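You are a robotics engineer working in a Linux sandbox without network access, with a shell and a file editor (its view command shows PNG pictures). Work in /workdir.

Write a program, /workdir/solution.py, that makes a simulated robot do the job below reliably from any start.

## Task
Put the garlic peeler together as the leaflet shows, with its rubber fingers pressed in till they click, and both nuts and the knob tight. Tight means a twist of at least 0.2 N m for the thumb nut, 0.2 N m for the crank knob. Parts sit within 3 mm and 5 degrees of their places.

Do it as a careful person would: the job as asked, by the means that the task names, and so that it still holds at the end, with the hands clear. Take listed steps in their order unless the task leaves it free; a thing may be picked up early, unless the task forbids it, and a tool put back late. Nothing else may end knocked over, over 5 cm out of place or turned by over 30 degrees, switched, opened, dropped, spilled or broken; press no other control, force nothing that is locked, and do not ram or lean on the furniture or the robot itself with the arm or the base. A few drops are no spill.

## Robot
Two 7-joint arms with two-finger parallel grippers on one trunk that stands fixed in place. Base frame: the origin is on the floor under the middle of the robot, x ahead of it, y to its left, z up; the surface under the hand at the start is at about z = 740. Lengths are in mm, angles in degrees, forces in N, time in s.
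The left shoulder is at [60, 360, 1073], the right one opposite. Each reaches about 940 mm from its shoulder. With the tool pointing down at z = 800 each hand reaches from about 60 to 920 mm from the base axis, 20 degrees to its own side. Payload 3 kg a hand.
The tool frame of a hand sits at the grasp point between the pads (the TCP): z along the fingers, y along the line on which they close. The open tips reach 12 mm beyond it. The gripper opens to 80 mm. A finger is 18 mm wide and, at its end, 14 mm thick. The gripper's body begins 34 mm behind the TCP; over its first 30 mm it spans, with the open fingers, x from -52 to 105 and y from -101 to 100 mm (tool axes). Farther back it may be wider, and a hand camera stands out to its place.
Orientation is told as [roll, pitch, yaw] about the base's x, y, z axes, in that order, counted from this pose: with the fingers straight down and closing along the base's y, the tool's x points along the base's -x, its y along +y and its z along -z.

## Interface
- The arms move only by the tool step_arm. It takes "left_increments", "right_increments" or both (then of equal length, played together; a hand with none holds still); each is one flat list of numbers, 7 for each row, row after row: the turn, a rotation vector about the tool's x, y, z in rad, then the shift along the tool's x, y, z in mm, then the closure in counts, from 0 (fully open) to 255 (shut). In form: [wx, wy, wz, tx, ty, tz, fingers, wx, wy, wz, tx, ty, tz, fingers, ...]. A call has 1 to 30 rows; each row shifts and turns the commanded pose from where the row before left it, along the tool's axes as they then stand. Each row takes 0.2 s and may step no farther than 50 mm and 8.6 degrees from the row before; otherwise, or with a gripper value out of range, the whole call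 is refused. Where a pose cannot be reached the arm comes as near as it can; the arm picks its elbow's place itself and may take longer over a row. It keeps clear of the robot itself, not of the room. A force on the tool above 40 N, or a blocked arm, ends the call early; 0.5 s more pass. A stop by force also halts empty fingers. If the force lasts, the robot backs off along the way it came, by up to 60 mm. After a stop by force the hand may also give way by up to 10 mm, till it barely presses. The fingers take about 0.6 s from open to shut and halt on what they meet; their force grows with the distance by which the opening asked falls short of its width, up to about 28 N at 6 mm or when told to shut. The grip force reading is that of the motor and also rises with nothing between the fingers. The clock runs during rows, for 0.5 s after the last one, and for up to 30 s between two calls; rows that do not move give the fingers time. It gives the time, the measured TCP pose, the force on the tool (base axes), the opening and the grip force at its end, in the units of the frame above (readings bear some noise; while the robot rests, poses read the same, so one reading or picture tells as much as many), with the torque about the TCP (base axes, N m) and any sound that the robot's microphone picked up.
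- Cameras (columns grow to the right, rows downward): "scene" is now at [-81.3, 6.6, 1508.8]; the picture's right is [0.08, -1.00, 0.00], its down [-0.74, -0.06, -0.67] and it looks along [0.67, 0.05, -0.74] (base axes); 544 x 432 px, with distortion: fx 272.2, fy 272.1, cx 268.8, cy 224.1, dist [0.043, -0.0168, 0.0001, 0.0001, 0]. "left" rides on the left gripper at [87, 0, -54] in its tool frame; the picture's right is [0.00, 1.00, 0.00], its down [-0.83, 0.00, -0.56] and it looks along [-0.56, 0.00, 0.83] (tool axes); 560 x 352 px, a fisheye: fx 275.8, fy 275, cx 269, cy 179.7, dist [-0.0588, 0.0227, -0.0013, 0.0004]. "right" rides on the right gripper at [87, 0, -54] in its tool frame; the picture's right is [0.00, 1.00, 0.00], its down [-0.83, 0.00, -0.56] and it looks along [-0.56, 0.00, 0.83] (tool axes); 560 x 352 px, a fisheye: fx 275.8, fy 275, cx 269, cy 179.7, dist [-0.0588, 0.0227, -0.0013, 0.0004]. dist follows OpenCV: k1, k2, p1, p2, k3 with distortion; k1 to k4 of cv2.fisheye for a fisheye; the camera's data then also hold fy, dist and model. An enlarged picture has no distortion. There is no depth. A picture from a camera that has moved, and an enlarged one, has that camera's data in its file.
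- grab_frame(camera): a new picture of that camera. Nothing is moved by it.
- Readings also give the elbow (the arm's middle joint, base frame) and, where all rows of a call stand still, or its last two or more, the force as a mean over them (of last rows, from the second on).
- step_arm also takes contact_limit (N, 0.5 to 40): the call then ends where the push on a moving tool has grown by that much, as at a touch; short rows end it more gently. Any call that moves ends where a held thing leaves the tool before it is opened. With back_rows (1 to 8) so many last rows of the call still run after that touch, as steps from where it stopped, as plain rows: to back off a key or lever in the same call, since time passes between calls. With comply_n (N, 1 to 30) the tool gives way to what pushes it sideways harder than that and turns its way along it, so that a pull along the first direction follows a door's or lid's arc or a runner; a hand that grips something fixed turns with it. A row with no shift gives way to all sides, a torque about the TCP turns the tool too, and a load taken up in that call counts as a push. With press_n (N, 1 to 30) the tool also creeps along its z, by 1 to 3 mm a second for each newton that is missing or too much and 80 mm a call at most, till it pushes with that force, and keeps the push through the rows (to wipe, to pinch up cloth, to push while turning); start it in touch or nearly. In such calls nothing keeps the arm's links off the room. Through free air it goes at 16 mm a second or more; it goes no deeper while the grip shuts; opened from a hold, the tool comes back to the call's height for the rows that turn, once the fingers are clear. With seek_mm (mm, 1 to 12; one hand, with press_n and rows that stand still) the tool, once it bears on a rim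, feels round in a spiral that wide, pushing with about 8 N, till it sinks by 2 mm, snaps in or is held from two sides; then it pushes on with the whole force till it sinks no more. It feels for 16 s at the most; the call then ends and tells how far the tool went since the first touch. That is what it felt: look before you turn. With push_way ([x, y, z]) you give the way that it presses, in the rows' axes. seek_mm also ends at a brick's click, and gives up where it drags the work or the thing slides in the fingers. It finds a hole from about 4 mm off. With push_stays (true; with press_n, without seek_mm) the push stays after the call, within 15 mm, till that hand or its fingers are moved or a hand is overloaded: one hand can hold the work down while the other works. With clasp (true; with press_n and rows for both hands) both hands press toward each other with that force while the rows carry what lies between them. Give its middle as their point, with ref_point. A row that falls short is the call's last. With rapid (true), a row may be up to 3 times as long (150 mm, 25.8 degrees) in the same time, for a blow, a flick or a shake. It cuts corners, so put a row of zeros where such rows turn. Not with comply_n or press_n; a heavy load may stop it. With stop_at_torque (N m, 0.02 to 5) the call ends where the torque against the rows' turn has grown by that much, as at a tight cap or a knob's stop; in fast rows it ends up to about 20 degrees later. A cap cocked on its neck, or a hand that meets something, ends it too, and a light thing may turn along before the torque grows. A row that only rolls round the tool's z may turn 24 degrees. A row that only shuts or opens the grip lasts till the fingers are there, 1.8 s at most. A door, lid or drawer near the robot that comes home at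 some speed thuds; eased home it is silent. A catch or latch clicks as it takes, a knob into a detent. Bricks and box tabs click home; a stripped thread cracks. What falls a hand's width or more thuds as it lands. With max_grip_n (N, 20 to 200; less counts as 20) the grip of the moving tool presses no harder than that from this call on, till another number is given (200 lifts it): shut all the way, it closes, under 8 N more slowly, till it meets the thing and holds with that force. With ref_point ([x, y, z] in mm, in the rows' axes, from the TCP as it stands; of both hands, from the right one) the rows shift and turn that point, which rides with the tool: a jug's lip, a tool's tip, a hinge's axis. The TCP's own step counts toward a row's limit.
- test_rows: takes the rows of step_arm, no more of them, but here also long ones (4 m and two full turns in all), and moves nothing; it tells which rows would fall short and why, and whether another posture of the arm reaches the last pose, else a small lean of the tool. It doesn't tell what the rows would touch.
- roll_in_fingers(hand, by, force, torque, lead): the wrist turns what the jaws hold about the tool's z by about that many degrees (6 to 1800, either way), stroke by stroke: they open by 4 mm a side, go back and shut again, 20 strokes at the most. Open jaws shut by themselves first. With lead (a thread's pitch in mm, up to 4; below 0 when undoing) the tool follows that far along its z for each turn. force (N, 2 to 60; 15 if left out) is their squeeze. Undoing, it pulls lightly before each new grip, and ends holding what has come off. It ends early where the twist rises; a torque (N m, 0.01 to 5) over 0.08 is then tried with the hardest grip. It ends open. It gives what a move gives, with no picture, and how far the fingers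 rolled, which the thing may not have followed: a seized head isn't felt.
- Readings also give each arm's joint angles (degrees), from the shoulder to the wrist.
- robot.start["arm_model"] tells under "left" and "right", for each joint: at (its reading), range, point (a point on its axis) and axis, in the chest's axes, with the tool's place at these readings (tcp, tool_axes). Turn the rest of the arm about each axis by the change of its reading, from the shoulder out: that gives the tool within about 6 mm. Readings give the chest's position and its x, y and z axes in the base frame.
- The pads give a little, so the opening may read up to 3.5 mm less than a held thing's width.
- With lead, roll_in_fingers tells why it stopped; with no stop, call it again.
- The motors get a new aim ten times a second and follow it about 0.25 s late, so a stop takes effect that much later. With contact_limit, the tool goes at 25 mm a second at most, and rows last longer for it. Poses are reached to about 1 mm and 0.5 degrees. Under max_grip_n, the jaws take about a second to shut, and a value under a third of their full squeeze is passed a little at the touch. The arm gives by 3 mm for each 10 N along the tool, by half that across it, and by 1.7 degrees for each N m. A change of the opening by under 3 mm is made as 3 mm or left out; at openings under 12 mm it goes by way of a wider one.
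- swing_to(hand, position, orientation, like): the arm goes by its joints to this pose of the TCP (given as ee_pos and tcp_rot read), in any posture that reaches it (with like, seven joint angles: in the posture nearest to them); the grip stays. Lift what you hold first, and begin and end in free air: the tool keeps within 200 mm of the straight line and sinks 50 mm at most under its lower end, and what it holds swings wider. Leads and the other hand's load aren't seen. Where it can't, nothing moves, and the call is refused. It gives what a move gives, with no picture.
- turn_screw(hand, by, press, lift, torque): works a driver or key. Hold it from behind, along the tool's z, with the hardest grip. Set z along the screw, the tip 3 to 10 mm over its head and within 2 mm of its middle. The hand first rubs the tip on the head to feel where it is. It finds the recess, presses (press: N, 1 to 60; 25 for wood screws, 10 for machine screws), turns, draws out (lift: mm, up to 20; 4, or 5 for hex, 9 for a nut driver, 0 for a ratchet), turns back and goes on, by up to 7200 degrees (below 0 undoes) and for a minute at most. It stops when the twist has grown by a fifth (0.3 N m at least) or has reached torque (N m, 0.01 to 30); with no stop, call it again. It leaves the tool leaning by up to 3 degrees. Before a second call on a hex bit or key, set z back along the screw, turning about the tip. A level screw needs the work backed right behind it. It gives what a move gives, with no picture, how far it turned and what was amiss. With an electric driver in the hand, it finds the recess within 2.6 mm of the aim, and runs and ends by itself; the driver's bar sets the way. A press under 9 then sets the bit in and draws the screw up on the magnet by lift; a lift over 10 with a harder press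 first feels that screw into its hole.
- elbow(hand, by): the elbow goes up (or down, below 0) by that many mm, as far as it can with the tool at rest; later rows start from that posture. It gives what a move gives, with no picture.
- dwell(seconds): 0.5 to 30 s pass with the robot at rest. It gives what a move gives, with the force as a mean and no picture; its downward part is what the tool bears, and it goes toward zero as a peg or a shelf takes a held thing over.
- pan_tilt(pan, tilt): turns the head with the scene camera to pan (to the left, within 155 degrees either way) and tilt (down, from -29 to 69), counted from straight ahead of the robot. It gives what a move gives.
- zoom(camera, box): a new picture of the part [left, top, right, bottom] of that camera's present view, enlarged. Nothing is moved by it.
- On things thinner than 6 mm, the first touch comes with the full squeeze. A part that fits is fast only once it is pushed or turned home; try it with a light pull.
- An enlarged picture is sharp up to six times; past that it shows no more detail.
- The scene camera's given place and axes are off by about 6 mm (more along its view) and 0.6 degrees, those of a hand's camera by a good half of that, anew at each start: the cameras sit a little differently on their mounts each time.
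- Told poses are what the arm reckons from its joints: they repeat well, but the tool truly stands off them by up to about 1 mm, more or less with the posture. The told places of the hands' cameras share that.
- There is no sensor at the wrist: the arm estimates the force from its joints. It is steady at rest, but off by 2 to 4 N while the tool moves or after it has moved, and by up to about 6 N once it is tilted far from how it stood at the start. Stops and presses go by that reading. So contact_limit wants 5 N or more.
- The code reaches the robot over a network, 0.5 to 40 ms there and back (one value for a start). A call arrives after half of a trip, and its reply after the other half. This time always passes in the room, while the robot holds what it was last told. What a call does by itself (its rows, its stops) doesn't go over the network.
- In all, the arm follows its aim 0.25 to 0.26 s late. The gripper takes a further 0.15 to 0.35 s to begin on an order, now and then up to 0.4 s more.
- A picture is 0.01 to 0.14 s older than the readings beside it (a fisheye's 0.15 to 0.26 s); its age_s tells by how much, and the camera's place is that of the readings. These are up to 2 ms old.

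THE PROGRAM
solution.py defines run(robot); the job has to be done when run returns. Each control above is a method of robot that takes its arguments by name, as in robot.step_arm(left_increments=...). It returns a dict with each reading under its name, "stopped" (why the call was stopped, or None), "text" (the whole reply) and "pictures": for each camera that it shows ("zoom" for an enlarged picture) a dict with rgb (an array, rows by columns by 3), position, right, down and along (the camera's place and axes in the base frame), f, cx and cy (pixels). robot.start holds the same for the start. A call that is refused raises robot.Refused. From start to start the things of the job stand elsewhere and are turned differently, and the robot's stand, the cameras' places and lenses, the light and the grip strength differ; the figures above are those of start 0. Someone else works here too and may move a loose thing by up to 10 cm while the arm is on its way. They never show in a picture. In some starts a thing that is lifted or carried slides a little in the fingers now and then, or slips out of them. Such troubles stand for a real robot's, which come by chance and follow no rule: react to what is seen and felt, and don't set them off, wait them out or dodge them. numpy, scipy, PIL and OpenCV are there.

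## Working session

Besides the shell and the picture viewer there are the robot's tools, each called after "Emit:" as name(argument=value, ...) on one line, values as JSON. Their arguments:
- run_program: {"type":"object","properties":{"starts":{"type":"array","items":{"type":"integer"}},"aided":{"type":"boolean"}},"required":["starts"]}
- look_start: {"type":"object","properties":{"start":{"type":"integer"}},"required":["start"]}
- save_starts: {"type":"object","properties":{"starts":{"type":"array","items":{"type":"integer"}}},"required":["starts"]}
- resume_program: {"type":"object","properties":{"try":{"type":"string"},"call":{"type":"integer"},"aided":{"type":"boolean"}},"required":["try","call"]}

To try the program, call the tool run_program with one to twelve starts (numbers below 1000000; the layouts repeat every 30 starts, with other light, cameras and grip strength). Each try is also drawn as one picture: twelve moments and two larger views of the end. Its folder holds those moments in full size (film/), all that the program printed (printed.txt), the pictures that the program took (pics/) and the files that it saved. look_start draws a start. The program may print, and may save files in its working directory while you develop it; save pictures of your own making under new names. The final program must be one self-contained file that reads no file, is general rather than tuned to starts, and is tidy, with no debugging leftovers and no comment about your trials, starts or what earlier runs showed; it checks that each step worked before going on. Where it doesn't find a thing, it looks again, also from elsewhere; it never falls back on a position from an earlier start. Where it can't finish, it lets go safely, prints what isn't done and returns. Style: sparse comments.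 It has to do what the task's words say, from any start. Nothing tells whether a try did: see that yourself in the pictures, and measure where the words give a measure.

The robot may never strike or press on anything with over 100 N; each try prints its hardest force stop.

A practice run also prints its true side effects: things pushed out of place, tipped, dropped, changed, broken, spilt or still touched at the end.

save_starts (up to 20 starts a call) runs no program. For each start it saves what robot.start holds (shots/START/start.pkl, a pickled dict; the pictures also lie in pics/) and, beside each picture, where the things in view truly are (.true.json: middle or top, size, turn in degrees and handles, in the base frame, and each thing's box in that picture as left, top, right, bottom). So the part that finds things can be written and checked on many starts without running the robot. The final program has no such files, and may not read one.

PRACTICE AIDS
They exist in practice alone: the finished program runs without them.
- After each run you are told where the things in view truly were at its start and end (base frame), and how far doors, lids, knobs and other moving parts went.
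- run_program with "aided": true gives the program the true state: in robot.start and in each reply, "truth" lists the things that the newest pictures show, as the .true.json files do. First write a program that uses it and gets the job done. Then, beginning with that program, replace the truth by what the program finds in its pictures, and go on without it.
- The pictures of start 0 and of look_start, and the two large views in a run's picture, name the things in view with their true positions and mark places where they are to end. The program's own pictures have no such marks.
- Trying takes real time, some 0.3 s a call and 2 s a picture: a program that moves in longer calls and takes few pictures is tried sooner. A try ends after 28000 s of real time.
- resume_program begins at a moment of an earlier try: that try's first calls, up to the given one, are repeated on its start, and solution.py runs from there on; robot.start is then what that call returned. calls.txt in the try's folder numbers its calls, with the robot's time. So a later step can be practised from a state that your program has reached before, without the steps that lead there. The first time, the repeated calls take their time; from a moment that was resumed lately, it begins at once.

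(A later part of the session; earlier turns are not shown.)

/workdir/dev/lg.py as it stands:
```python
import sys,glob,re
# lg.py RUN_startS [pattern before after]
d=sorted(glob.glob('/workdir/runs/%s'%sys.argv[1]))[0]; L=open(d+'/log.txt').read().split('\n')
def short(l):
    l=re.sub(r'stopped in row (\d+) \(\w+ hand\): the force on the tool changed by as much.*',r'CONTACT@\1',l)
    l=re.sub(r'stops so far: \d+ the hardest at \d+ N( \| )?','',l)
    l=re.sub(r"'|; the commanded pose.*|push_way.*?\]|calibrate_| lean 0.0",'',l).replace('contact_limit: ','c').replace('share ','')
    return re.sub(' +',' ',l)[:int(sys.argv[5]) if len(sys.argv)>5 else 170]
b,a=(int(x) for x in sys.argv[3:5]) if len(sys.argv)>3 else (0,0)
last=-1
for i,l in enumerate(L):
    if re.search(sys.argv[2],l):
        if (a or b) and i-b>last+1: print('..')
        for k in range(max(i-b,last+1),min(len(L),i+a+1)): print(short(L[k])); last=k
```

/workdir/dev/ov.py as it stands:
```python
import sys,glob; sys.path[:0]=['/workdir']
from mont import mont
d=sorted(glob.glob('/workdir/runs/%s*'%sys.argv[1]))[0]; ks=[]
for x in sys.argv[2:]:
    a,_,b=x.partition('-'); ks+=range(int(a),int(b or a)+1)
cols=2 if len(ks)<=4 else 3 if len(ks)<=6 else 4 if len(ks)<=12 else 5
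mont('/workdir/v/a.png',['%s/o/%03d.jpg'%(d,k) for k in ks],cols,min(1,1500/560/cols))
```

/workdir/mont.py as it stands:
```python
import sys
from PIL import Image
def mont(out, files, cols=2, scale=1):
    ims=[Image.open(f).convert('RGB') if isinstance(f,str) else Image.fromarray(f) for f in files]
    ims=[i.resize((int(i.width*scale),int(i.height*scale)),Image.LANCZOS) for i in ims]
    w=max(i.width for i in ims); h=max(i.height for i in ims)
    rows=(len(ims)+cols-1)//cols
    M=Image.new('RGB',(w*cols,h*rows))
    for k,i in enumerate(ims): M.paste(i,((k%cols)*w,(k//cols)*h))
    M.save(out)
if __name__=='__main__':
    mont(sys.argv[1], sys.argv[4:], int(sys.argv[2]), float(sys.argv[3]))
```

Emit:
run_program(starts=[15,16,30,32,33,34,35,36,37,38], aided=true)

```text
start 15: the program ran to its end; ended at 1699 s after 723 calls; force stops 0; side effects: none; picture: runs/034_start15/film.png
truly, at the start (base frame, mm): peeler base middle [707.0, 45.0, 798.0], turned -79.0 degrees; skin pan middle [721.0, 377.0, 751.0], turned -123.0 degrees; peeler rotor middle [507.0, 308.0, 757.0], turned 97.0 degrees; drive shaft middle [496.0, -187.0, 790.0], turned -89.0 degrees; peeling drum middle [650.0, -238.0, 776.0], turned 87.0 degrees; bearing bar middle [579.0, 89.0, 757.0], turned -93.0 degrees; brass bush middle [504.0, 202.0, 749.0], turned -34.0 degrees; peeler crank middle [544.0, 531.0, 764.0], turned 50.0 degrees; rubber finger middle [621.0, -129.0, 747.0], turned 57.0 degrees; rubber finger middle [473.0, 126.0, 747.0], turned -4.0 degrees; rubber finger middle [403.0, -245.0, 747.0], turned 1.0 degrees; rubber finger middle [450.0, 3.0, 747.0], turned 18.0 degrees; rubber finger middle [401.0, -54.0, 747.0], turned -98.0 degrees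; rubber finger middle [501.0, -269.0, 747.0], turned 103.0 degrees; thumb nut middle [664.0, 212.0, 748.0], turned -5.0 degrees; thumb nut middle [580.0, -70.0, 748.0], turned -50.0 degrees
truly, at the end (base frame, mm): peeler base middle [706.0, 44.0, 798.0], turned -80.0 degrees; skin pan middle [706.0, 44.0, 766.0], turned 170.0 degrees; peeler rotor middle [706.0, 44.0, 782.0], turned -93.0 degrees; peeling drum middle [707.0, 45.0, 794.0], turned 152.0 degrees; bearing bar middle [706.0, 44.0, 837.0], turned -80.0 degrees; brass bush middle [706.0, 44.0, 841.0], turned -71.0 degrees; peeler crank middle [703.0, 76.0, 874.0], turned 95.0 degrees; rubber finger middle [743.0, 63.0, 787.0], turned -92.0 degrees; rubber finger middle [708.0, 85.0, 787.0], turned -140.0 degrees; rubber finger middle [704.0, 3.0, 787.0], turned 131.0 degrees; rubber finger middle [672.0, 67.0, 787.0], turned -61.0 degrees; thumb nut middle [689.0, 141.0, 850.0], turned 35.0 degrees; thumb nut middle [723.0, -52.0, 850.0], turned -8.0 degrees; crank knob middle [705.0, 44.0, 872.0], turned 18.0 degrees
all done, real 2505

start 16: the program ran to its end; ended at 2038 s after 905 calls; force stops 0; side effects: none; picture: runs/034_start16/film.png
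truly, at the start (base frame, mm): peeler base middle [574.0, 154.0, 798.0], turned -93.0 degrees; skin pan middle [636.0, 426.0, 751.0], turned 10.0 degrees; peeler rotor middle [448.0, 406.0, 757.0], turned -80.0 degrees; drive shaft middle [405.0, -137.0, 790.0], turned -87.0 degrees; peeling drum middle [548.0, -161.0, 776.0], turned -94.0 degrees; bearing bar middle [463.0, 150.0, 757.0], turned -90.0 degrees; brass bush middle [401.0, 294.0, 749.0], turned 80.0 degrees; peeler crank middle [360.0, 578.0, 764.0], turned 14.0 degrees; rubber finger middle [315.0, -111.0, 747.0], turned -102.0 degrees; rubber finger middle [537.0, 4.0, 747.0], turned 79.0 degrees; rubber finger middle [310.0, 105.0, 747.0], turned -138.0 degrees; rubber finger middle [669.0, -98.0, 747.0], turned -121.0 degrees; rubber finger middle [611.0, -9.0, 747.0], turned 82.0 degrees; rubber finger middle [321.0, -43.0, 747.0], turned 36.0 degrees; thumb nut middle [387.0, 239.0, 748.0], turned -16.0 degrees; thumb nut middle [403.0, 96.0, 748.0], turned -39.0 degrees
truly, at the end (base frame, mm): peeler base middle [573.0, 154.0, 798.0], turned -94.0 degrees; skin pan middle [574.0, 154.0, 766.0], turned -59.0 degrees; peeler rotor middle [574.0, 154.0, 782.0], turned -166.0 degrees; peeling drum middle [574.0, 155.0, 794.0], turned -49.0 degrees; bearing bar middle [574.0, 154.0, 837.0], turned -94.0 degrees; brass bush middle [573.0, 154.0, 841.0], turned 76.0 degrees; peeler crank middle [577.0, 186.0, 874.0], turned 81.0 degrees; rubber finger middle [585.0, 193.0, 787.0], turned 56.0 degrees; rubber finger middle [545.0, 183.0, 787.0], turned 137.0 degrees; rubber finger middle [563.0, 114.0, 787.0], turned -135.0 degrees; rubber finger middle [602.0, 124.0, 787.0], turned 4.0 degrees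; rubber finger middle [534.0, 144.0, 787.0], turned -22.0 degrees; thumb nut middle [567.0, 56.0, 850.0], turned -53.0 degrees; thumb nut middle [580.0, 252.0, 850.0], turned -129.0 degrees; crank knob middle [573.0, 154.0, 872.0], turned 135.0 degrees
Trouble: the finger is not where it was
Trouble: the shaft has slid in the hand
Trouble: the crank slipped out of the fingers
all done, real 2776

start 30: the program ran to its end; ended at 1755 s after 747 calls; force stops 0; side effects: none; picture: runs/034_start30/film.png
truly, at the start (base frame, mm): peeler base middle [712.0, 97.0, 798.0], turned -83.0 degrees; skin pan middle [811.0, 340.0, 751.0], turned -99.0 degrees; peeler rotor middle [472.0, 275.0, 757.0], turned -104.0 degrees; drive shaft middle [490.0, -247.0, 790.0], turned -90.0 degrees; peeling drum middle [667.0, -199.0, 776.0], turned -91.0 degrees; bearing bar middle [579.0, 18.0, 757.0], turned -83.0 degrees; brass bush middle [433.0, 160.0, 749.0], turned 70.0 degrees; peeler crank middle [467.0, 447.0, 764.0], turned -112.0 degrees; rubber finger middle [439.0, -323.0, 747.0], turned 146.0 degrees; rubber finger middle [436.0, -175.0, 747.0], turned -114.0 degrees; rubber finger middle [417.0, -119.0, 747.0], turned -59.0 degrees; rubber finger middle [430.0, 75.0, 747.0], turned 100.0 degrees; rubber finger middle [468.0, -51.0, 747.0], turned -46.0 degrees; rubber finger middle [559.0, -151.0, 747.0], turned -143.0 degrees; thumb nut middle [413.0, -39.0, 748.0], turned 113.0 degrees; thumb nut middle [709.0, -78.0, 748.0], turned 127.0 degrees
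truly, at the end (base frame, mm): peeler base middle [711.0, 97.0, 798.0], turned -83.0 degrees; skin pan middle [711.0, 96.0, 766.0], turned -117.0 degrees; peeler rotor middle [711.0, 97.0, 782.0], turned -152.0 degrees; peeling drum middle [712.0, 96.0, 794.0], turned -24.0 degrees; bearing bar middle [711.0, 96.0, 837.0], turned -83.0 degrees; brass bush middle [711.0, 96.0, 841.0], turned 66.0 degrees; peeler crank middle [713.0, 63.0, 873.0], turned -87.0 degrees; rubber finger middle [676.0, 119.0, 787.0], turned -172.0 degrees; rubber finger middle [674.0, 78.0, 787.0], turned -24.0 degrees; rubber finger middle [745.0, 75.0, 787.0], turned 178.0 degrees; rubber finger middle [709.0, 56.0, 787.0], turned -121.0 degrees; rubber finger middle [712.0, 138.0, 787.0], turned -74.0 degrees; thumb nut middle [723.0, -1.0, 850.0], turned 78.0 degrees; thumb nut middle [699.0, 194.0, 850.0], turned -33.0 degrees; crank knob middle [711.0, 95.0, 873.0], turned 72.0 degrees
Trouble: the bush does not go in
all done, real 2578

start 32: the program ran to its end; ended at 1258 s after 723 calls; force stops 0; side effects: none; picture: runs/034_start32/film.png
truly, at the start (base frame, mm): peeler base middle [698.0, 56.0, 798.0], turned 96.0 degrees; skin pan middle [689.0, 339.0, 751.0], turned 68.0 degrees; peeler rotor middle [495.0, 260.0, 757.0], turned -90.0 degrees; drive shaft middle [484.0, -220.0, 790.0], turned -92.0 degrees; peeling drum middle [673.0, -175.0, 776.0], turned -90.0 degrees; bearing bar middle [562.0, 65.0, 757.0], turned -92.0 degrees; brass bush middle [465.0, 12.0, 749.0], turned -16.0 degrees; peeler crank middle [483.0, 433.0, 764.0], turned 157.0 degrees; rubber finger middle [402.0, -267.0, 747.0], turned -14.0 degrees; rubber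 finger middle [463.0, 76.0, 747.0], turned 136.0 degrees; rubber finger middle [579.0, -226.0, 747.0], turned 78.0 degrees; rubber finger middle [452.0, -300.0, 747.0], turned -144.0 degrees; rubber finger middle [397.0, 110.0, 747.0], turned -161.0 degrees; rubber finger middle [684.0, -283.0, 747.0], turned -69.0 degrees; thumb nut middle [412.0, -204.0, 748.0], turned -80.0 degrees; thumb nut middle [408.0, 158.0, 748.0], turned -38.0 degrees
truly, at the end (base frame, mm): peeler base middle [698.0, 56.0, 798.0], turned 96.0 degrees; skin pan middle [698.0, 56.0, 766.0], turned 21.0 degrees; peeler rotor middle [698.0, 56.0, 782.0], turned -139.0 degrees; drive shaft middle [698.0, 56.0, 830.0], turned -19.0 degrees; peeling drum middle [699.0, 55.0, 794.0], turned -38.0 degrees; bearing bar middle [698.0, 56.0, 837.0], turned -84.0 degrees; brass bush middle [465.0, 12.0, 749.0], turned -16.0 degrees; peeler crank middle [483.0, 433.0, 764.0], turned 157.0 degrees; rubber finger middle [706.0, 16.0, 787.0], turned 54.0 degrees; rubber finger middle [737.0, 43.0, 787.0], turned -47.0 degrees; rubber finger middle [660.0, 70.0, 787.0], turned -39.0 degrees; rubber finger middle [729.0, 83.0, 787.0], turned 12.0 degrees; rubber finger middle [690.0, 97.0, 787.0], turned -21.0 degrees; rubber finger middle [667.0, 30.0, 787.0], turned 108.0 degrees; thumb nut middle [412.0, -204.0, 748.0], turned -80.0 degrees; thumb nut middle [408.0, 158.0, 748.0], turned -38.0 degrees
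Trouble: the finger could not be gripped
Trouble: the finger slipped out of the fingers
Trouble: the bar slipped out of the fingers
Trouble: a bar is not to be seen
Trouble: a bar is not to be seen
Trouble: a bar is not to be seen
Trouble: a bar is not to be seen
Trouble: a bar is not to be seen
Trouble: a bar is not to be seen
Trouble: a bar is not to be seen
step 10 Traceback (most recent call last):
  File "solution.py", line 1976, in run
    job.persist(_traced(job.fit),STEPS[i])
    ~~~~~~~~~~~^^^^^^^^^^^^^^^^^^^^^^^^^^^
  File "solution.py", line 1835, in persist
    raise Trouble('giving up')
<run_path>.Trouble: giving up

start 33: the program ran to its end; ended at 1817 s after 769 calls; force stops 0; side effects: none; picture: runs/034_start33/film.png
truly, at the start (base frame, mm): peeler base middle [604.0, 160.0, 798.0], turned -108.0 degrees; skin pan middle [570.0, 385.0, 751.0], turned -90.0 degrees; peeler rotor middle [404.0, 390.0, 757.0], turned -81.0 degrees; drive shaft middle [390.0, -147.0, 790.0], turned -90.0 degrees; peeling drum middle [613.0, -144.0, 776.0], turned -143.0 degrees; bearing bar middle [446.0, 160.0, 757.0], turned -84.0 degrees; brass bush middle [301.0, 320.0, 749.0], turned 124.0 degrees; peeler crank middle [654.0, 526.0, 764.0], turned 7.0 degrees; rubber finger middle [476.0, -69.0, 747.0], turned -59.0 degrees; rubber finger middle [323.0, -86.0, 747.0], turned -61.0 degrees; rubber finger middle [673.0, 0.0, 747.0], turned -92.0 degrees; rubber finger middle [366.0, 200.0, 747.0], turned -44.0 degrees; rubber finger middle [477.0, -138.0, 747.0], turned -30.0 degrees; rubber finger middle [306.0, 39.0, 747.0], turned 105.0 degrees; thumb nut middle [302.0, 219.0, 748.0], turned 142.0 degrees; thumb nut middle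 [371.0, 259.0, 748.0], turned 110.0 degrees
truly, at the end (base frame, mm): peeler base middle [603.0, 160.0, 798.0], turned -108.0 degrees; skin pan middle [603.0, 160.0, 766.0], turned 35.0 degrees; peeler rotor middle [603.0, 160.0, 782.0], turned 60.0 degrees; peeling drum middle [603.0, 161.0, 794.0], turned -8.0 degrees; bearing bar middle [603.0, 160.0, 837.0], turned 72.0 degrees; brass bush middle [603.0, 160.0, 841.0], turned 59.0 degrees; peeler crank middle [616.0, 190.0, 874.0], turned 67.0 degrees; rubber finger middle [583.0, 124.0, 787.0], turned -73.0 degrees; rubber finger middle [624.0, 195.0, 787.0], turned -76.0 degrees; rubber finger middle [644.0, 160.0, 787.0], turned -158.0 degrees; rubber finger middle [624.0, 124.0, 787.0], turned -87.0 degrees; rubber finger middle [583.0, 195.0, 787.0], turned -92.0 degrees; thumb nut middle [573.0, 67.0, 850.0], turned -97.0 degrees; thumb nut middle [634.0, 253.0, 850.0], turned -8.0 degrees; crank knob middle [603.0, 161.0, 872.0], turned 103.0 degrees
all done, real 2611

start 34: the program ran to its end; ended at 284 s after 207 calls; force stops 0; side effects: none; picture: runs/034_start34/film.png
truly, at the start (base frame, mm): peeler base middle [699.0, 49.0, 798.0], turned -91.0 degrees; skin pan middle [688.0, 321.0, 751.0], turned -170.0 degrees; peeler rotor middle [484.0, 280.0, 757.0], turned 92.0 degrees; drive shaft middle [490.0, -247.0, 790.0], turned -90.0 degrees; peeling drum middle [663.0, -177.0, 776.0], turned -8.0 degrees; bearing bar middle [578.0, 52.0, 757.0], turned -89.0 degrees; brass bush middle [435.0, 145.0, 749.0], turned 74.0 degrees; peeler crank middle [633.0, 532.0, 764.0], turned 96.0 degrees; rubber finger middle [549.0, -180.0, 747.0], turned -108.0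 degrees; rubber finger middle [397.0, -161.0, 747.0], turned -25.0 degrees; rubber finger middle [406.0, -84.0, 747.0], turned -37.0 degrees; rubber finger middle [511.0, 5.0, 747.0], turned -81.0 degrees; rubber finger middle [637.0, -286.0, 747.0], turned 155.0 degrees; rubber finger middle [432.0, 9.0, 747.0], turned 32.0 degrees; thumb nut middle [487.0, 64.0, 748.0], turned -167.0 degrees; thumb nut middle [497.0, -51.0, 748.0], turned 49.0 degrees
truly, at the end (base frame, mm): peeler base middle [699.0, 49.0, 798.0], turned -91.0 degrees; skin pan middle [688.0, 321.0, 751.0], turned -170.0 degrees; peeler rotor middle [484.0, 280.0, 757.0], turned 92.0 degrees; drive shaft middle [490.0, -247.0, 790.0], turned -90.0 degrees; peeling drum middle [663.0, -177.0, 776.0], turned -8.0 degrees; bearing bar middle [578.0, 52.0, 757.0], turned -89.0 degrees; brass bush middle [435.0, 145.0, 749.0], turned 74.0 degrees; peeler crank middle [633.0, 532.0, 764.0], turned 96.0 degrees; rubber finger middle [549.0, -180.0, 747.0], turned -108.0 degrees; rubber finger middle [397.0, -161.0, 747.0], turned -25.0 degrees; rubber finger middle [406.0, -84.0, 747.0], turned -37.0 degrees; rubber finger middle [511.0, 5.0, 747.0], turned -81.0 degrees; rubber finger middle [637.0, -286.0, 747.0], turned 155.0 degrees; rubber finger middle [432.0, 9.0, 747.0], turned 32.0 degrees; thumb nut middle [487.0, 64.0, 748.0], turned -167.0 degrees; thumb nut middle [497.0, -51.0, 748.0], turned 49.0 degrees
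Trouble: the rotor is not where it was
Trouble: the rotor is not where it was
Trouble: the rotor is not where it was
Trouble: the rotor is not where it was
Trouble: the rotor is not where it was
Trouble: the rotor is not where it was
Trouble: the rotor is not where it was
Trouble: the rotor is not where it was
step -1 Traceback (most recent call last):
  File "solution.py", line 1972, in run
    job=_D.job=Assembly(robot); job.persist(_traced(job.get_bearings))
                                ~~~~~~~~~~~^^^^^^^^^^^^^^^^^^^^^^^^^^^
  File "solution.py", line 1835, in persist
    raise Trouble('giving up')
<run_path>.Trouble: giving up

start 35: the program ran to its end; ended at 1637 s after 691 calls; force stops 0; side effects: none; picture: runs/034_start35/film.png
truly, at the start (base frame, mm): peeler base middle [701.0, 109.0, 798.0], turned -96.0 degrees; skin pan middle [683.0, 394.0, 751.0], turned 131.0 degrees; peeler rotor middle [489.0, 340.0, 757.0], turned -97.0 degrees; drive shaft middle [490.0, -197.0, 790.0], turned -90.0 degrees; peeling drum middle [770.0, -119.0, 776.0], turned -6.0 degrees; bearing bar middle [548.0, 114.0, 757.0], turned -91.0 degrees; brass bush middle [490.0, 102.0, 749.0], turned -79.0 degrees; peeler crank middle [467.0, 493.0, 764.0], turned 63.0 degrees; rubber finger middle [556.0, -231.0, 747.0], turned 17.0 degrees; rubber finger middle [608.0, -41.0, 747.0], turned 104.0 degrees; rubber finger middle [414.0, -120.0, 747.0], turned 24.0 degrees; rubber finger middle [387.0, 79.0, 747.0], turned 99.0 degrees; rubber finger middle [473.0, -284.0, 747.0], turned 93.0 degrees; rubber finger middle [454.0, 59.0, 747.0], turned 173.0 degrees; thumb nut middle [652.0, -223.0, 748.0], turned 0.0 degrees; thumb nut middle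 [427.0, -3.0, 748.0], turned -161.0 degrees
truly, at the end (base frame, mm): peeler base middle [700.0, 109.0, 798.0], turned -96.0 degrees; skin pan middle [700.0, 109.0, 766.0], turned 60.0 degrees; peeler rotor middle [700.0, 109.0, 782.0], turned -171.0 degrees; drive shaft middle [700.0, 109.0, 830.0], turned -110.0 degrees; peeling drum middle [700.0, 108.0, 794.0], turned 53.0 degrees; bearing bar middle [700.0, 109.0, 837.0], turned -96.0 degrees; brass bush middle [700.0, 109.0, 841.0], turned -112.0 degrees; peeler crank middle [693.0, 77.0, 874.0], turned -104.0 degrees; rubber finger middle [715.0, 148.0, 787.0], turned -138.0 degrees; rubber finger middle [674.0, 141.0, 787.0], turned -32.0 degrees; rubber finger middle [659.0, 103.0, 787.0], turned -33.0 degrees; rubber finger middle [726.0, 77.0, 787.0], turned 147.0 degrees; rubber finger middle [740.0, 116.0, 787.0], turned -124.0 degrees; thumb nut middle [690.0, 12.0, 850.0], turned 0.0 degrees; thumb nut middle [710.0, 206.0, 850.0], turned -147.0 degrees; crank knob middle [701.0, 109.0, 872.0], turned 26.0 degrees
all done, real 2391

start 36: the program ran to its end; ended at 1808 s after 768 calls; force stops 0; side effects: none; picture: runs/034_start36/film.png
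truly, at the start (base frame, mm): peeler base middle [693.0, 66.0, 798.0], turned -104.0 degrees; skin pan middle [723.0, 332.0, 751.0], turned -97.0 degrees; peeler rotor middle [505.0, 267.0, 757.0], turned 169.0 degrees; drive shaft middle [490.0, -247.0, 790.0], turned -90.0 degrees; peeling drum middle [712.0, -164.0, 776.0], turned -72.0 degrees; bearing bar middle [563.0, 50.0, 757.0], turned -90.0 degrees; brass bush middle [478.0, -52.0, 749.0], turned -159.0 degrees; peeler crank middle [608.0, 501.0, 764.0], turned -139.0 degrees; rubber finger middle [541.0, -272.0, 747.0], turned -132.0 degrees; rubber finger middle [412.0, -188.0, 747.0], turned 139.0 degrees; rubber finger middle [596.0, -321.0, 747.0], turned 89.0 degrees; rubber finger middle [648.0, -292.0, 747.0], turned 96.0 degrees; rubber finger middle [423.0, -39.0, 747.0], turned -105.0 degrees; rubber finger middle [558.0, -174.0, 747.0], turned 74.0 degrees; thumb nut middle [497.0, 2.0, 748.0], turned 60.0 degrees; thumb nut middle [500.0, 105.0, 748.0], turned -174.0 degrees
truly, at the end (base frame, mm): peeler base middle [692.0, 67.0, 798.0], turned -104.0 degrees; skin pan middle [693.0, 66.0, 766.0], turned -86.0 degrees; peeler rotor middle [693.0, 67.0, 782.0], turned 62.0 degrees; drive shaft middle [693.0, 67.0, 830.0], turned -115.0 degrees; peeling drum middle [693.0, 66.0, 794.0], turned -29.0 degrees; bearing bar middle [692.0, 66.0, 837.0], turned -104.0 degrees; brass bush middle [693.0, 66.0, 841.0], turned -146.0 degrees; peeler crank middle [682.0, 36.0, 874.0], turned -109.0 degrees; rubber finger middle [671.0, 101.0, 787.0], turned -108.0 degrees; rubber finger middle [652.0, 65.0, 787.0], turned -142.0 degrees; rubber finger middle [715.0, 32.0, 787.0], turned 154.0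 degrees; rubber finger middle [674.0, 30.0, 787.0], turned -148.0 degrees; rubber finger middle [734.0, 69.0, 787.0], turned 136.0 degrees; rubber finger middle [712.0, 103.0, 787.0], turned 45.0 degrees; thumb nut middle [669.0, -28.0, 850.0], turned 42.0 degrees; thumb nut middle [716.0, 162.0, 850.0], turned 88.0 degrees
Trouble: the finger is not where it was
Trouble: the bar slipped out of the fingers
all done, real 2698

start 37: the program ran to its end; ended at 1810 s after 759 calls; force stops 0; side effects: none; picture: runs/034_start37/film.png
truly, at the start (base frame, mm): peeler base middle [660.0, -21.0, 798.0], turned -86.0 degrees; skin pan middle [621.0, 234.0, 751.0], turned -105.0 degrees; peeler rotor middle [442.0, 226.0, 757.0], turned 9.0 degrees; drive shaft middle [490.0, -320.0, 790.0], turned -76.0 degrees; peeling drum middle [620.0, -235.0, 776.0], turned -90.0 degrees; bearing bar middle [520.0, -12.0, 757.0], turned -75.0 degrees; brass bush middle [432.0, -123.0, 749.0], turned 117.0 degrees; peeler crank middle [426.0, 378.0, 764.0], turned -177.0 degrees; rubber finger middle [636.0, -333.0, 747.0], turned -173.0 degrees; rubber finger middle [364.0, -228.0, 747.0], turned -21.0 degrees; rubber finger middle [359.0, 50.0, 747.0], turned 116.0 degrees; rubber finger middle [350.0, -141.0, 747.0], turned 26.0 degrees; rubber finger middle [512.0, -201.0, 747.0], turned -69.0 degrees; rubber finger middle [513.0, -364.0, 747.0], turned -19.0 degrees; thumb nut middle [430.0, 68.0, 748.0], turned -132.0 degrees; thumb nut middle [409.0, -61.0, 748.0], turned -8.0 degrees
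truly, at the end (base frame, mm): peeler base middle [660.0, -21.0, 798.0], turned -86.0 degrees; skin pan middle [659.0, -22.0, 766.0], turned -70.0 degrees; peeler rotor middle [659.0, -21.0, 782.0], turned -99.0 degrees; drive shaft middle [660.0, -22.0, 830.0], turned -159.0 degrees; peeling drum middle [659.0, -21.0, 794.0], turned 166.0 degrees; bearing bar middle [660.0, -21.0, 837.0], turned -87.0 degrees; brass bush middle [660.0, -22.0, 841.0], turned 120.0 degrees; peeler crank middle [658.0, -55.0, 874.0], turned -93.0 degrees; rubber finger middle [666.0, 19.0, 787.0], turned 64.0 degrees; rubber finger middle [621.0, -36.0, 787.0], turned -24.0 degrees; rubber finger middle [653.0, -62.0, 787.0], turned -132.0 degrees; rubber finger middle [691.0, -47.0, 787.0], turned -8.0 degrees; rubber finger middle [627.0, 5.0, 787.0], turned 159.0 degrees; rubber finger middle [698.0, -6.0, 787.0], turned -35.0 degrees; thumb nut middle [666.0, -119.0, 850.0], turned 174.0 degrees; thumb nut middle [653.0, 76.0, 850.0], turned -97.0 degrees
Trouble: the nut is not where it was
all done, real 2550

start 38: the program ran to its end; ended at 1008 s after 601 calls; force stops 0; side effects: none; picture: runs/034_start38/film.png
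truly, at the start (base frame, mm): peeler base middle [711.0, 95.0, 798.0], turned -92.0 degrees; skin pan middle [714.0, 388.0, 751.0], turned 154.0 degrees; peeler rotor middle [474.0, 347.0, 757.0], turned 12.0 degrees; drive shaft middle [500.0, -189.0, 790.0], turned -88.0 degrees; peeling drum middle [682.0, -166.0, 776.0], turned -88.0 degrees; bearing bar middle [576.0, 94.0, 757.0], turned -92.0 degrees; brass bush middle [418.0, 210.0, 749.0], turned 46.0 degrees; peeler crank middle [465.0, 471.0, 764.0], turned -175.0 degrees; rubber finger middle [616.0, 253.0, 747.0], turned -167.0 degrees; rubber finger middle [500.0, 18.0, 747.0], turned 145.0 degrees; rubber finger middle [443.0, -121.0, 747.0], turned -112.0 degrees; rubber finger middle [556.0, -150.0, 747.0], turned -40.0 degrees; rubber finger middle [389.0, -78.0, 747.0], turned 134.0 degrees; rubber finger middle [416.0, -29.0, 747.0], turned -105.0 degrees; thumb nut middle [485.0, 166.0, 748.0], turned 169.0 degrees; thumb nut middle [429.0, 34.0, 748.0], turned 126.0 degrees
truly, at the end (base frame, mm): peeler base middle [711.0, 95.0, 798.0], turned -92.0 degrees; skin pan middle [712.0, 94.0, 766.0], turned 117.0 degrees; peeler rotor middle [711.0, 95.0, 782.0], turned -31.0 degrees; drive shaft middle [711.0, 95.0, 830.0], turned -31.0 degrees; peeling drum middle [713.0, 94.0, 794.0], turned -53.0 degrees; bearing bar middle [579.0, 79.0, 752.0], turned -83.0 degrees; brass bush middle [418.0, 210.0, 749.0], turned 46.0 degrees; peeler crank middle [465.0, 471.0, 764.0], turned -175.0 degrees; rubber finger middle [712.0, 136.0, 787.0], turned -43.0 degrees; rubber finger middle [747.0, 114.0, 787.0], turned -119.0 degrees; rubber finger middle [676.0, 116.0, 787.0], turned -50.0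 degrees; rubber finger middle [675.0, 75.0, 787.0], turned 46.0 degrees; rubber finger middle [746.0, 73.0, 787.0], turned -50.0 degrees; rubber finger middle [710.0, 54.0, 787.0], turned 45.0 degrees; thumb nut middle [485.0, 166.0, 748.0], turned 169.0 degrees; thumb nut middle [429.0, 34.0, 748.0], turned 126.0 degrees
Trouble: the drum is not where it was
Trouble: the finger could not be gripped
Trouble: the bar slipped out of the fingers
Trouble: the bar is out of reach
Trouble: the bar is out of reach
Trouble: the bar is out of reach
Trouble: the bar is out of reach
Trouble: the bar is out of reach
Trouble: the bar is out of reach
Trouble: the bar is out of reach
step 10 Traceback (most recent call last):
  File "solution.py", line 1976, in run
    job.persist(_traced(job.fit),STEPS[i])
    ~~~~~~~~~~~^^^^^^^^^^^^^^^^^^^^^^^^^^^
  File "solution.py", line 1835, in persist
    raise Trouble('giving up')
<run_path>.Trouble: giving up
```

```bash
cd /workdir; for s in 32 36 38; do echo "--- $s"; python dev/lg.py 034_start$s 'Lost.*bar slipped' 9 9 210 | sed 's/stopped in row/STOP/' ; done
```

```text
--- 32
..
 [111] r check_hold bar 0.84 d[-1.6 0.7 0.4] r[-0. 0.2 0.1] -> [ 538.7 -359.1 779.8] yaw 44.8 lean 0.4
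 TRUTH {name: bearing bar, centre: [655.0, 19.0, 915.0], yaw: -84.0, tilt: 0, foot_top_z: [909.0, 920.0]}
 [112] r spot stud 0.77 d[-0.3 -0.9 0.3] r[-0. 0. 0.] -> [706.3 -42.2 740.3] yaw 96.1
 #544 t987 elbow r {hand: right by: 400} p[654.9 18.3 922.6] e[0.2 -0.2 0.5] F[1 -2 -2] w37.8 [11 40 27 88 -20 57 -53] 
 TRUTH {name: bearing bar, centre: [608.0, 211.0, 897.0], yaw: -84.0, tilt: 0, foot_top_z: [892.0, 902.0]}
 [113] r spot stud 0.70 d[ 0.5 -0. -0.3] r[-0. 0. 0.] -> [686. 152.7 739.7] yaw 96.1
 TRUTH {name: bearing bar, centre: [698.0, 56.0, 837.0], yaw: -84.0, tilt: 0, foot_top_z: [832.0, 842.0]}
 #547 t992 r p[698.4 54.0 895.4] e[1.2 0.1 -0.1] F[1 1 -1] w0.0 STOP 11 (right hand): the held thing left the tool
 travel failed: goal [760. 33. 896. 0. -0. 18.] at [761. 33. 895. 0. -0. 18.] joints [17.4, 52.7, 24.1, 67.9, -21.3, 63.2, -53.8] strain 0.01
 !! Lost(the bar slipped out of the fingers) check_load:875 < play:865 < travel:963 < _trav:1983 < insert:1694 < fit:1803
Trouble: the bar slipped out of the fingers
 #551 t1002 dwell r {seconds: 0.5} p[249.9 -699.8 1100.9] e[-0.1 0.2 0.9] F[4 -1 0] w0.0 
 #559 t1007 elbow l {hand: left by: 400} p[250.4 700.0 1099.4] e[0.4 0.0 -0.6] F[1 1 1] w15.7 [-55 -29 -5 144 -3 66 -28] 
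 #562 t1013 elbow l {hand: left by: 400} p[528.1 200.6 901.9] e[-0.2 0.7 -0.6] F[1 0 0] w15.7 [-26 7 38 146 -68 10 76] 
 #565 t1017 elbow l {hand: left by: 400} p[528.4 439.8 902.7] e[0.1 -0.2 0.2] F[2 1 -1] w15.7 [-79 8 59 154 -39 -3 18] 
 #572 t1032 elbow r {hand: right by: 400} p[529.7 -440.1 902.5] e[0.8 0.6 0.0] F[1 -1 0] w0.0 [-76 8 57 155 -33 -4 13] 
 > things [(leaflet, [845, 40]), (block, [485, -158]), (knob, [475, 132]), (bush, [464, 12]), (nut, [411, -203]), (nut, [407, 157]), (crank, [512, 419])] missing [bar]
 !! Trouble(a bar is not to be seen) fetch:1601 < fit:1801
Trouble: a bar is not to be seen
--- 36
..
== step 10 bar call 502 t 930 real 1052
 [103] l spot bar 0.93 d[ 0.2 1. -0. ] r[ 0. 0. -0.4] -> [599.6 239.2 740. ] yaw 90.1
 [104] l spot bar 0.90 d[0.1 0.7 0.2] r[ 0. -0. 0.] -> [599.7 239.9 740.2] yaw -89.9
 both 0.92 d[-0. -0.6 -0.1] -> [599.7 239.4 740.1] yaw -89.9
 #509 t940 l {c9} p[599.7 239.3 753.1] e[-0.6 0.5 0.2] F[0 0 1] w48.2 
 > grasp bar [600. 239. 740.] w37.7/38.0 cost 0.0 gap 28.0
 [105] l check_hold bar 0.86 d[0. 0.1 0.2] r[-0.1 0.1 0.3] -> [599.9 239.6 780.2] yaw -90.3 lean 0.4
 #515 t947 l p[600.1 239.1 872.5] e[16.0 313.0 -37.6] F[0 0 0] w27.7 STOP 3 (left hand): the held thing left the tool
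 travel failed: goal [680. -40. 910. 0. 0. -20.] at [553. -13. 872. 0. 0. -32.] joints [14.9, 18.5, -2.3, 126.4, 1.3, 35.6, -78.3] strain 0.00
 !! Lost(the bar slipped out of the fingers) check_load:875 < play:865 < travel:963 < _trav:1983 < measure:1373 < sight_seat:1675 < insert:1693 < fit:1803
Trouble: the bar slipped out of the fingers
 #518 t954 dwell r {seconds: 0.5} p[251.3 -700.5 1100.2] e[1.3 -0.5 0.2] F[-2 -1 -2] w24.0 
 > things [(leaflet, [844, 26]), (bar, [600, 238]), (block, [490, -186]), (knob, [411, -116]), (bush, [478, -53]), (nut, [499, 105]), (nut, [497, 1]), (crank, [631, 523])] missing []
 [106] l spot bar 0.97 d[0.3 1.3 0.1] r[ 0. -0. -0.4] -> [600.7 239.5 740.2] yaw 89.0
 [107] l spot bar 0.89 d[0.4 0.5 0.1] r[ 0. -0. 0.] -> [601.1 240. 740.2] yaw -90.9
 both 0.94 d[-0.1 -0.3 -0.1] -> [601.1 239.7 740.1] yaw -90.9 lean 0.8
 #534 t972 l {c9} p[600.7 240.1 753.1] e[-0.1 0.0 -0.0] F[1 0 1] w47.9 
 > grasp bar [601. 240. 740.] w37.7/38.0 cost 0.0 gap 28.0
 [108] l check_hold bar 0.88 d[-0.2 -0.6 0.2] r[ 0. -0.1 0. ] -> [600.3 239.5 779.7] yaw -91.0 lean 0.8
--- 38
..
 [107] r spot bar 0.92 d[-1.3 -0.7 1.1] r[-0. 0. 0.2] -> [ 538.8 -300.6 741.1] yaw -0.4
 [108] r spot bar 0.87 d[ 0.4 -0.6 -0.3] r[-0. 0. 0.] -> [ 539.3 -301.2 740.7] yaw -0.4
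 both 0.77 d[-0. 0.1 -0.2] -> [ 539.2 -301. 740.5] yaw -0.4
 #530 t956 r {c9} p[538.9 -300.4 754.2] e[0.3 0.8 0.4] F[0 0 1] w48.1 
 > grasp bar [ 539. -301. 741.] w37.7/38.0 cost 0.0 gap 25.5
 [109] r check_hold bar 0.85 d[-1. 0.2 0.3] r[-0.1 0.2 -0. ] -> [ 540.2 -302.3 779.8] yaw -0.4 lean 0.4
 TRUTH {name: bearing bar, centre: [580.0, 79.0, 752.0], yaw: -84.0, tilt: 174, foot_top_z: [740.0, 764.0]}
 #536 t966 r p[639.9 59.5 909.7] e[-0.1 -4.9 -0.7] F[-1 -1 0] w0.0 STOP 19 (right hand): the held thing left the tool
 travel failed: goal [719. 36. 910. 0. 0. 7.] at [716. 36. 910. 0. 0. 6.] joints [16.4, 42.3, 25.1, 84.4, -19.6, 57.6, -40.5] strain 0.00
 !! Lost(the bar slipped out of the fingers) check_load:875 < play:865 < travel:963 < _trav:1983 < measure:1373 < sight_seat:1675 < insert:1693 < fit:1803
Trouble: the bar slipped out of the fingers
 #540 t975 dwell r {seconds: 0.5} p[250.7 -700.4 1098.8] e[0.7 -0.4 -1.2] F[1 -1 0] w0.0 
 > things [(leaflet, [813, -81]), (bar, [575, 78]), (block, [497, -128]), (knob, [466, 101]), (bush, [418, 209]), (nut, [485, 165]), (nut, [429, 33]), (crank, [495, 474])] missing []
 !! Stuck(the bar is out of reach) make_room:1521 < set_aside:1500 < fetch:1608 < fit:1801
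Trouble: the bar is out of reach
 #549 t981 dwell r {seconds: 0.5} p[250.7 -700.5 1098.8] e[0.7 -0.5 -1.2] F[0 -1 0] w0.0 
 > things [(leaflet, [813, -83]), (bar, [575, 78]), (block, [497, -128]), (knob, [466, 101]), (bush, [418, 209]), (nut, [485, 165]), (nut, [429, 33]), (crank, [495, 474])] missing []
 !! Stuck(the bar is out of reach) make_room:1521 < set_aside:1500 < fetch:1608 < fit:1801
Trouble: the bar is out of reach
```

```bash
cd /workdir; head -30 runs/034_start34/log.txt | cut -c1-200; python dev/ov.py 034_start34 1-6
```

```text
  #4 t11 dwell r {'seconds': 0.5} p[249.5 -699.7 1100.7] e[-0.5 0.3 0.7] F[0 2 1] w80.0  
  [1] l calibrate_hand rotor share 0.98 d[-2.2  5.7 -9.3] r[-0.3  0.1  0.3] -> [488.1 283.  730.7] yaw -27.8 lean 0.4
  [2] l calibrate_hand rotor share 0.96 d[ -2.7  -3.8 -10.6] r[0.1 0.4 0. ] -> [485.3 279.3 729.4] yaw -27.7 lean 0.4
  [3] l calibrate_hand rotor share 0.42 d[ 0.7 -1.1 -5.8] r[ 0.8  0.8 -0.2] -> [485.7 278.6 734.2] yaw -27.9 lean 1.1
  !! Lost('the rotor is not where it was') calibrate_hand:1305 < get_bearings:1278
Trouble: the rotor is not where it was
  #20 t36 dwell r {'seconds': 0.5} p[249.4 -699.7 1100.7] e[-0.6 0.3 0.7] F[-1 1 1] w80.0  
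  > things [('leaflet', [858, -50]), ('base', [705, 47]), ('bar', [584, 50]), ('rails', [584, 50]), ('block', [495, -186]), ('shaft', [495, -248]), ('rotor', [490, 277]), ('pan', [693, 317]), ('drum',
  #29 t46 dwell r {'seconds': 0.5} p[249.4 -699.7 1100.7] e[-0.6 0.3 0.7] F[0 1 1] w80.0  
  [4] l calibrate_hand rotor share 0.97 d[-2.1  5.7 -9.5] r[-0.4  0.1  0.3] -> [488.2 283.  730.5] yaw -27.8 lean 0.4
  [5] l calibrate_hand rotor share 0.96 d[ -3.   -3.6 -10.5] r[0.1 0.4 0. ] -> [485.1 279.4 729.5] yaw -27.8 lean 0.4
  [6] l calibrate_hand rotor share 0.39 d[ 0.3  1.4 -5.1] r[-0.5  0.4 -0.2] -> [485.2 280.6 734.9] yaw -27.9 lean 0.7
  !! Lost('the rotor is not where it was') calibrate_hand:1305 < get_bearings:1278
Trouble: the rotor is not where it was
  #43 t66 elbow l {'hand': 'left' 'by': 400} p[455.7 304.7 870.9] e[-0.1 -0.0 0.3] F[1 -1 0] w80.0 [-30 -2 38 156 3 26 -35] 
  #46 t71 dwell r {'seconds': 0.5} p[249.5 -699.7 1100.7] e[-0.5 0.3 0.7] F[0 0 1] w80.0  
  > things [('leaflet', [858, -50]), ('base', [705, 47]), ('bar', [584, 50]), ('rails', [584, 50]), ('block', [495, -186]), ('shaft', [495, -248]), ('rotor', [490, 277]), ('pan', [693, 317]), ('drum',
  #55 t82 dwell r {'seconds': 0.5} p[249.5 -699.7 1100.7] e[-0.5 0.3 0.7] F[0 0 1] w80.0  
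  [7] l calibrate_hand rotor share 1.00 d[-2.3  5.7 -9.3] r[-0.3  0.1  0.3] -> [488.  283.1 730.7] yaw -27.8 lean 0.4
  #65 t96 elbow l {'hand': 'left' 'by': 400} p[463.5 247.9 870.1] e[-1.6 -0.3 -0.4] F[0 -1 2] w80.0 [-44 3 59 153 -5 26 68] 
  [8] l calibrate_hand rotor share 0.98 d[ -2.7  -3.9 -10.7] r[0.1 0.3 0. ] -> [485.2 279.3 729.3] yaw -27.7 lean 0.3
  #68 t101 elbow l {'hand': 'left' 'by': 400} p[508.0 279.1 873.7] e[0.3 -0.2 -1.0] F[-1 1 0] w80.0 [-9 17 20 127 -6 62 4] 
  [9] l calibrate_hand rotor share 0.36 d[-0.6  1.4 -4.2] r[0.3 0.5 1.3] -> [484.3 280.8 735.8] yaw -26.4 lean 0.6
  !! Lost('the rotor is not where it was') calibrate_hand:1305 < get_bearings:1278
Trouble: the rotor is not where it was
  #73 t110 dwell r {'seconds': 0.5} p[249.5 -699.7 1100.7] e[-0.5 0.3 0.7] F[-1 1 1] w80.0  
  > things [('leaflet', [858, -50]), ('base', [705, 47]), ('bar', [584, 50]), ('rails', [584, 50]), ('block', [495, -186]), ('shaft', [495, -248]), ('rotor', [490, 277]), ('pan', [693, 317]), ('drum',
  #82 t120 dwell r {'seconds': 0.5} p[249.5 -699.7 1100.7] e[-0.5 0.3 0.7] F[-1 1 1] w80.0  
  [10] l calibrate_hand rotor share 0.98 d[-2.2  5.9 -9.3] r[-0.3  0.1  0.3] -> [488.1 283.3 730.7] yaw -27.8 lean 0.3
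  #92 t133 elbow l {'hand': 'left' 'by': 400} p[466.4 249.2 870.1] e[1.4 1.0 -0.4] F[0 0 1] w80.0 [-21 2 36 153 -3 25 66] 
```

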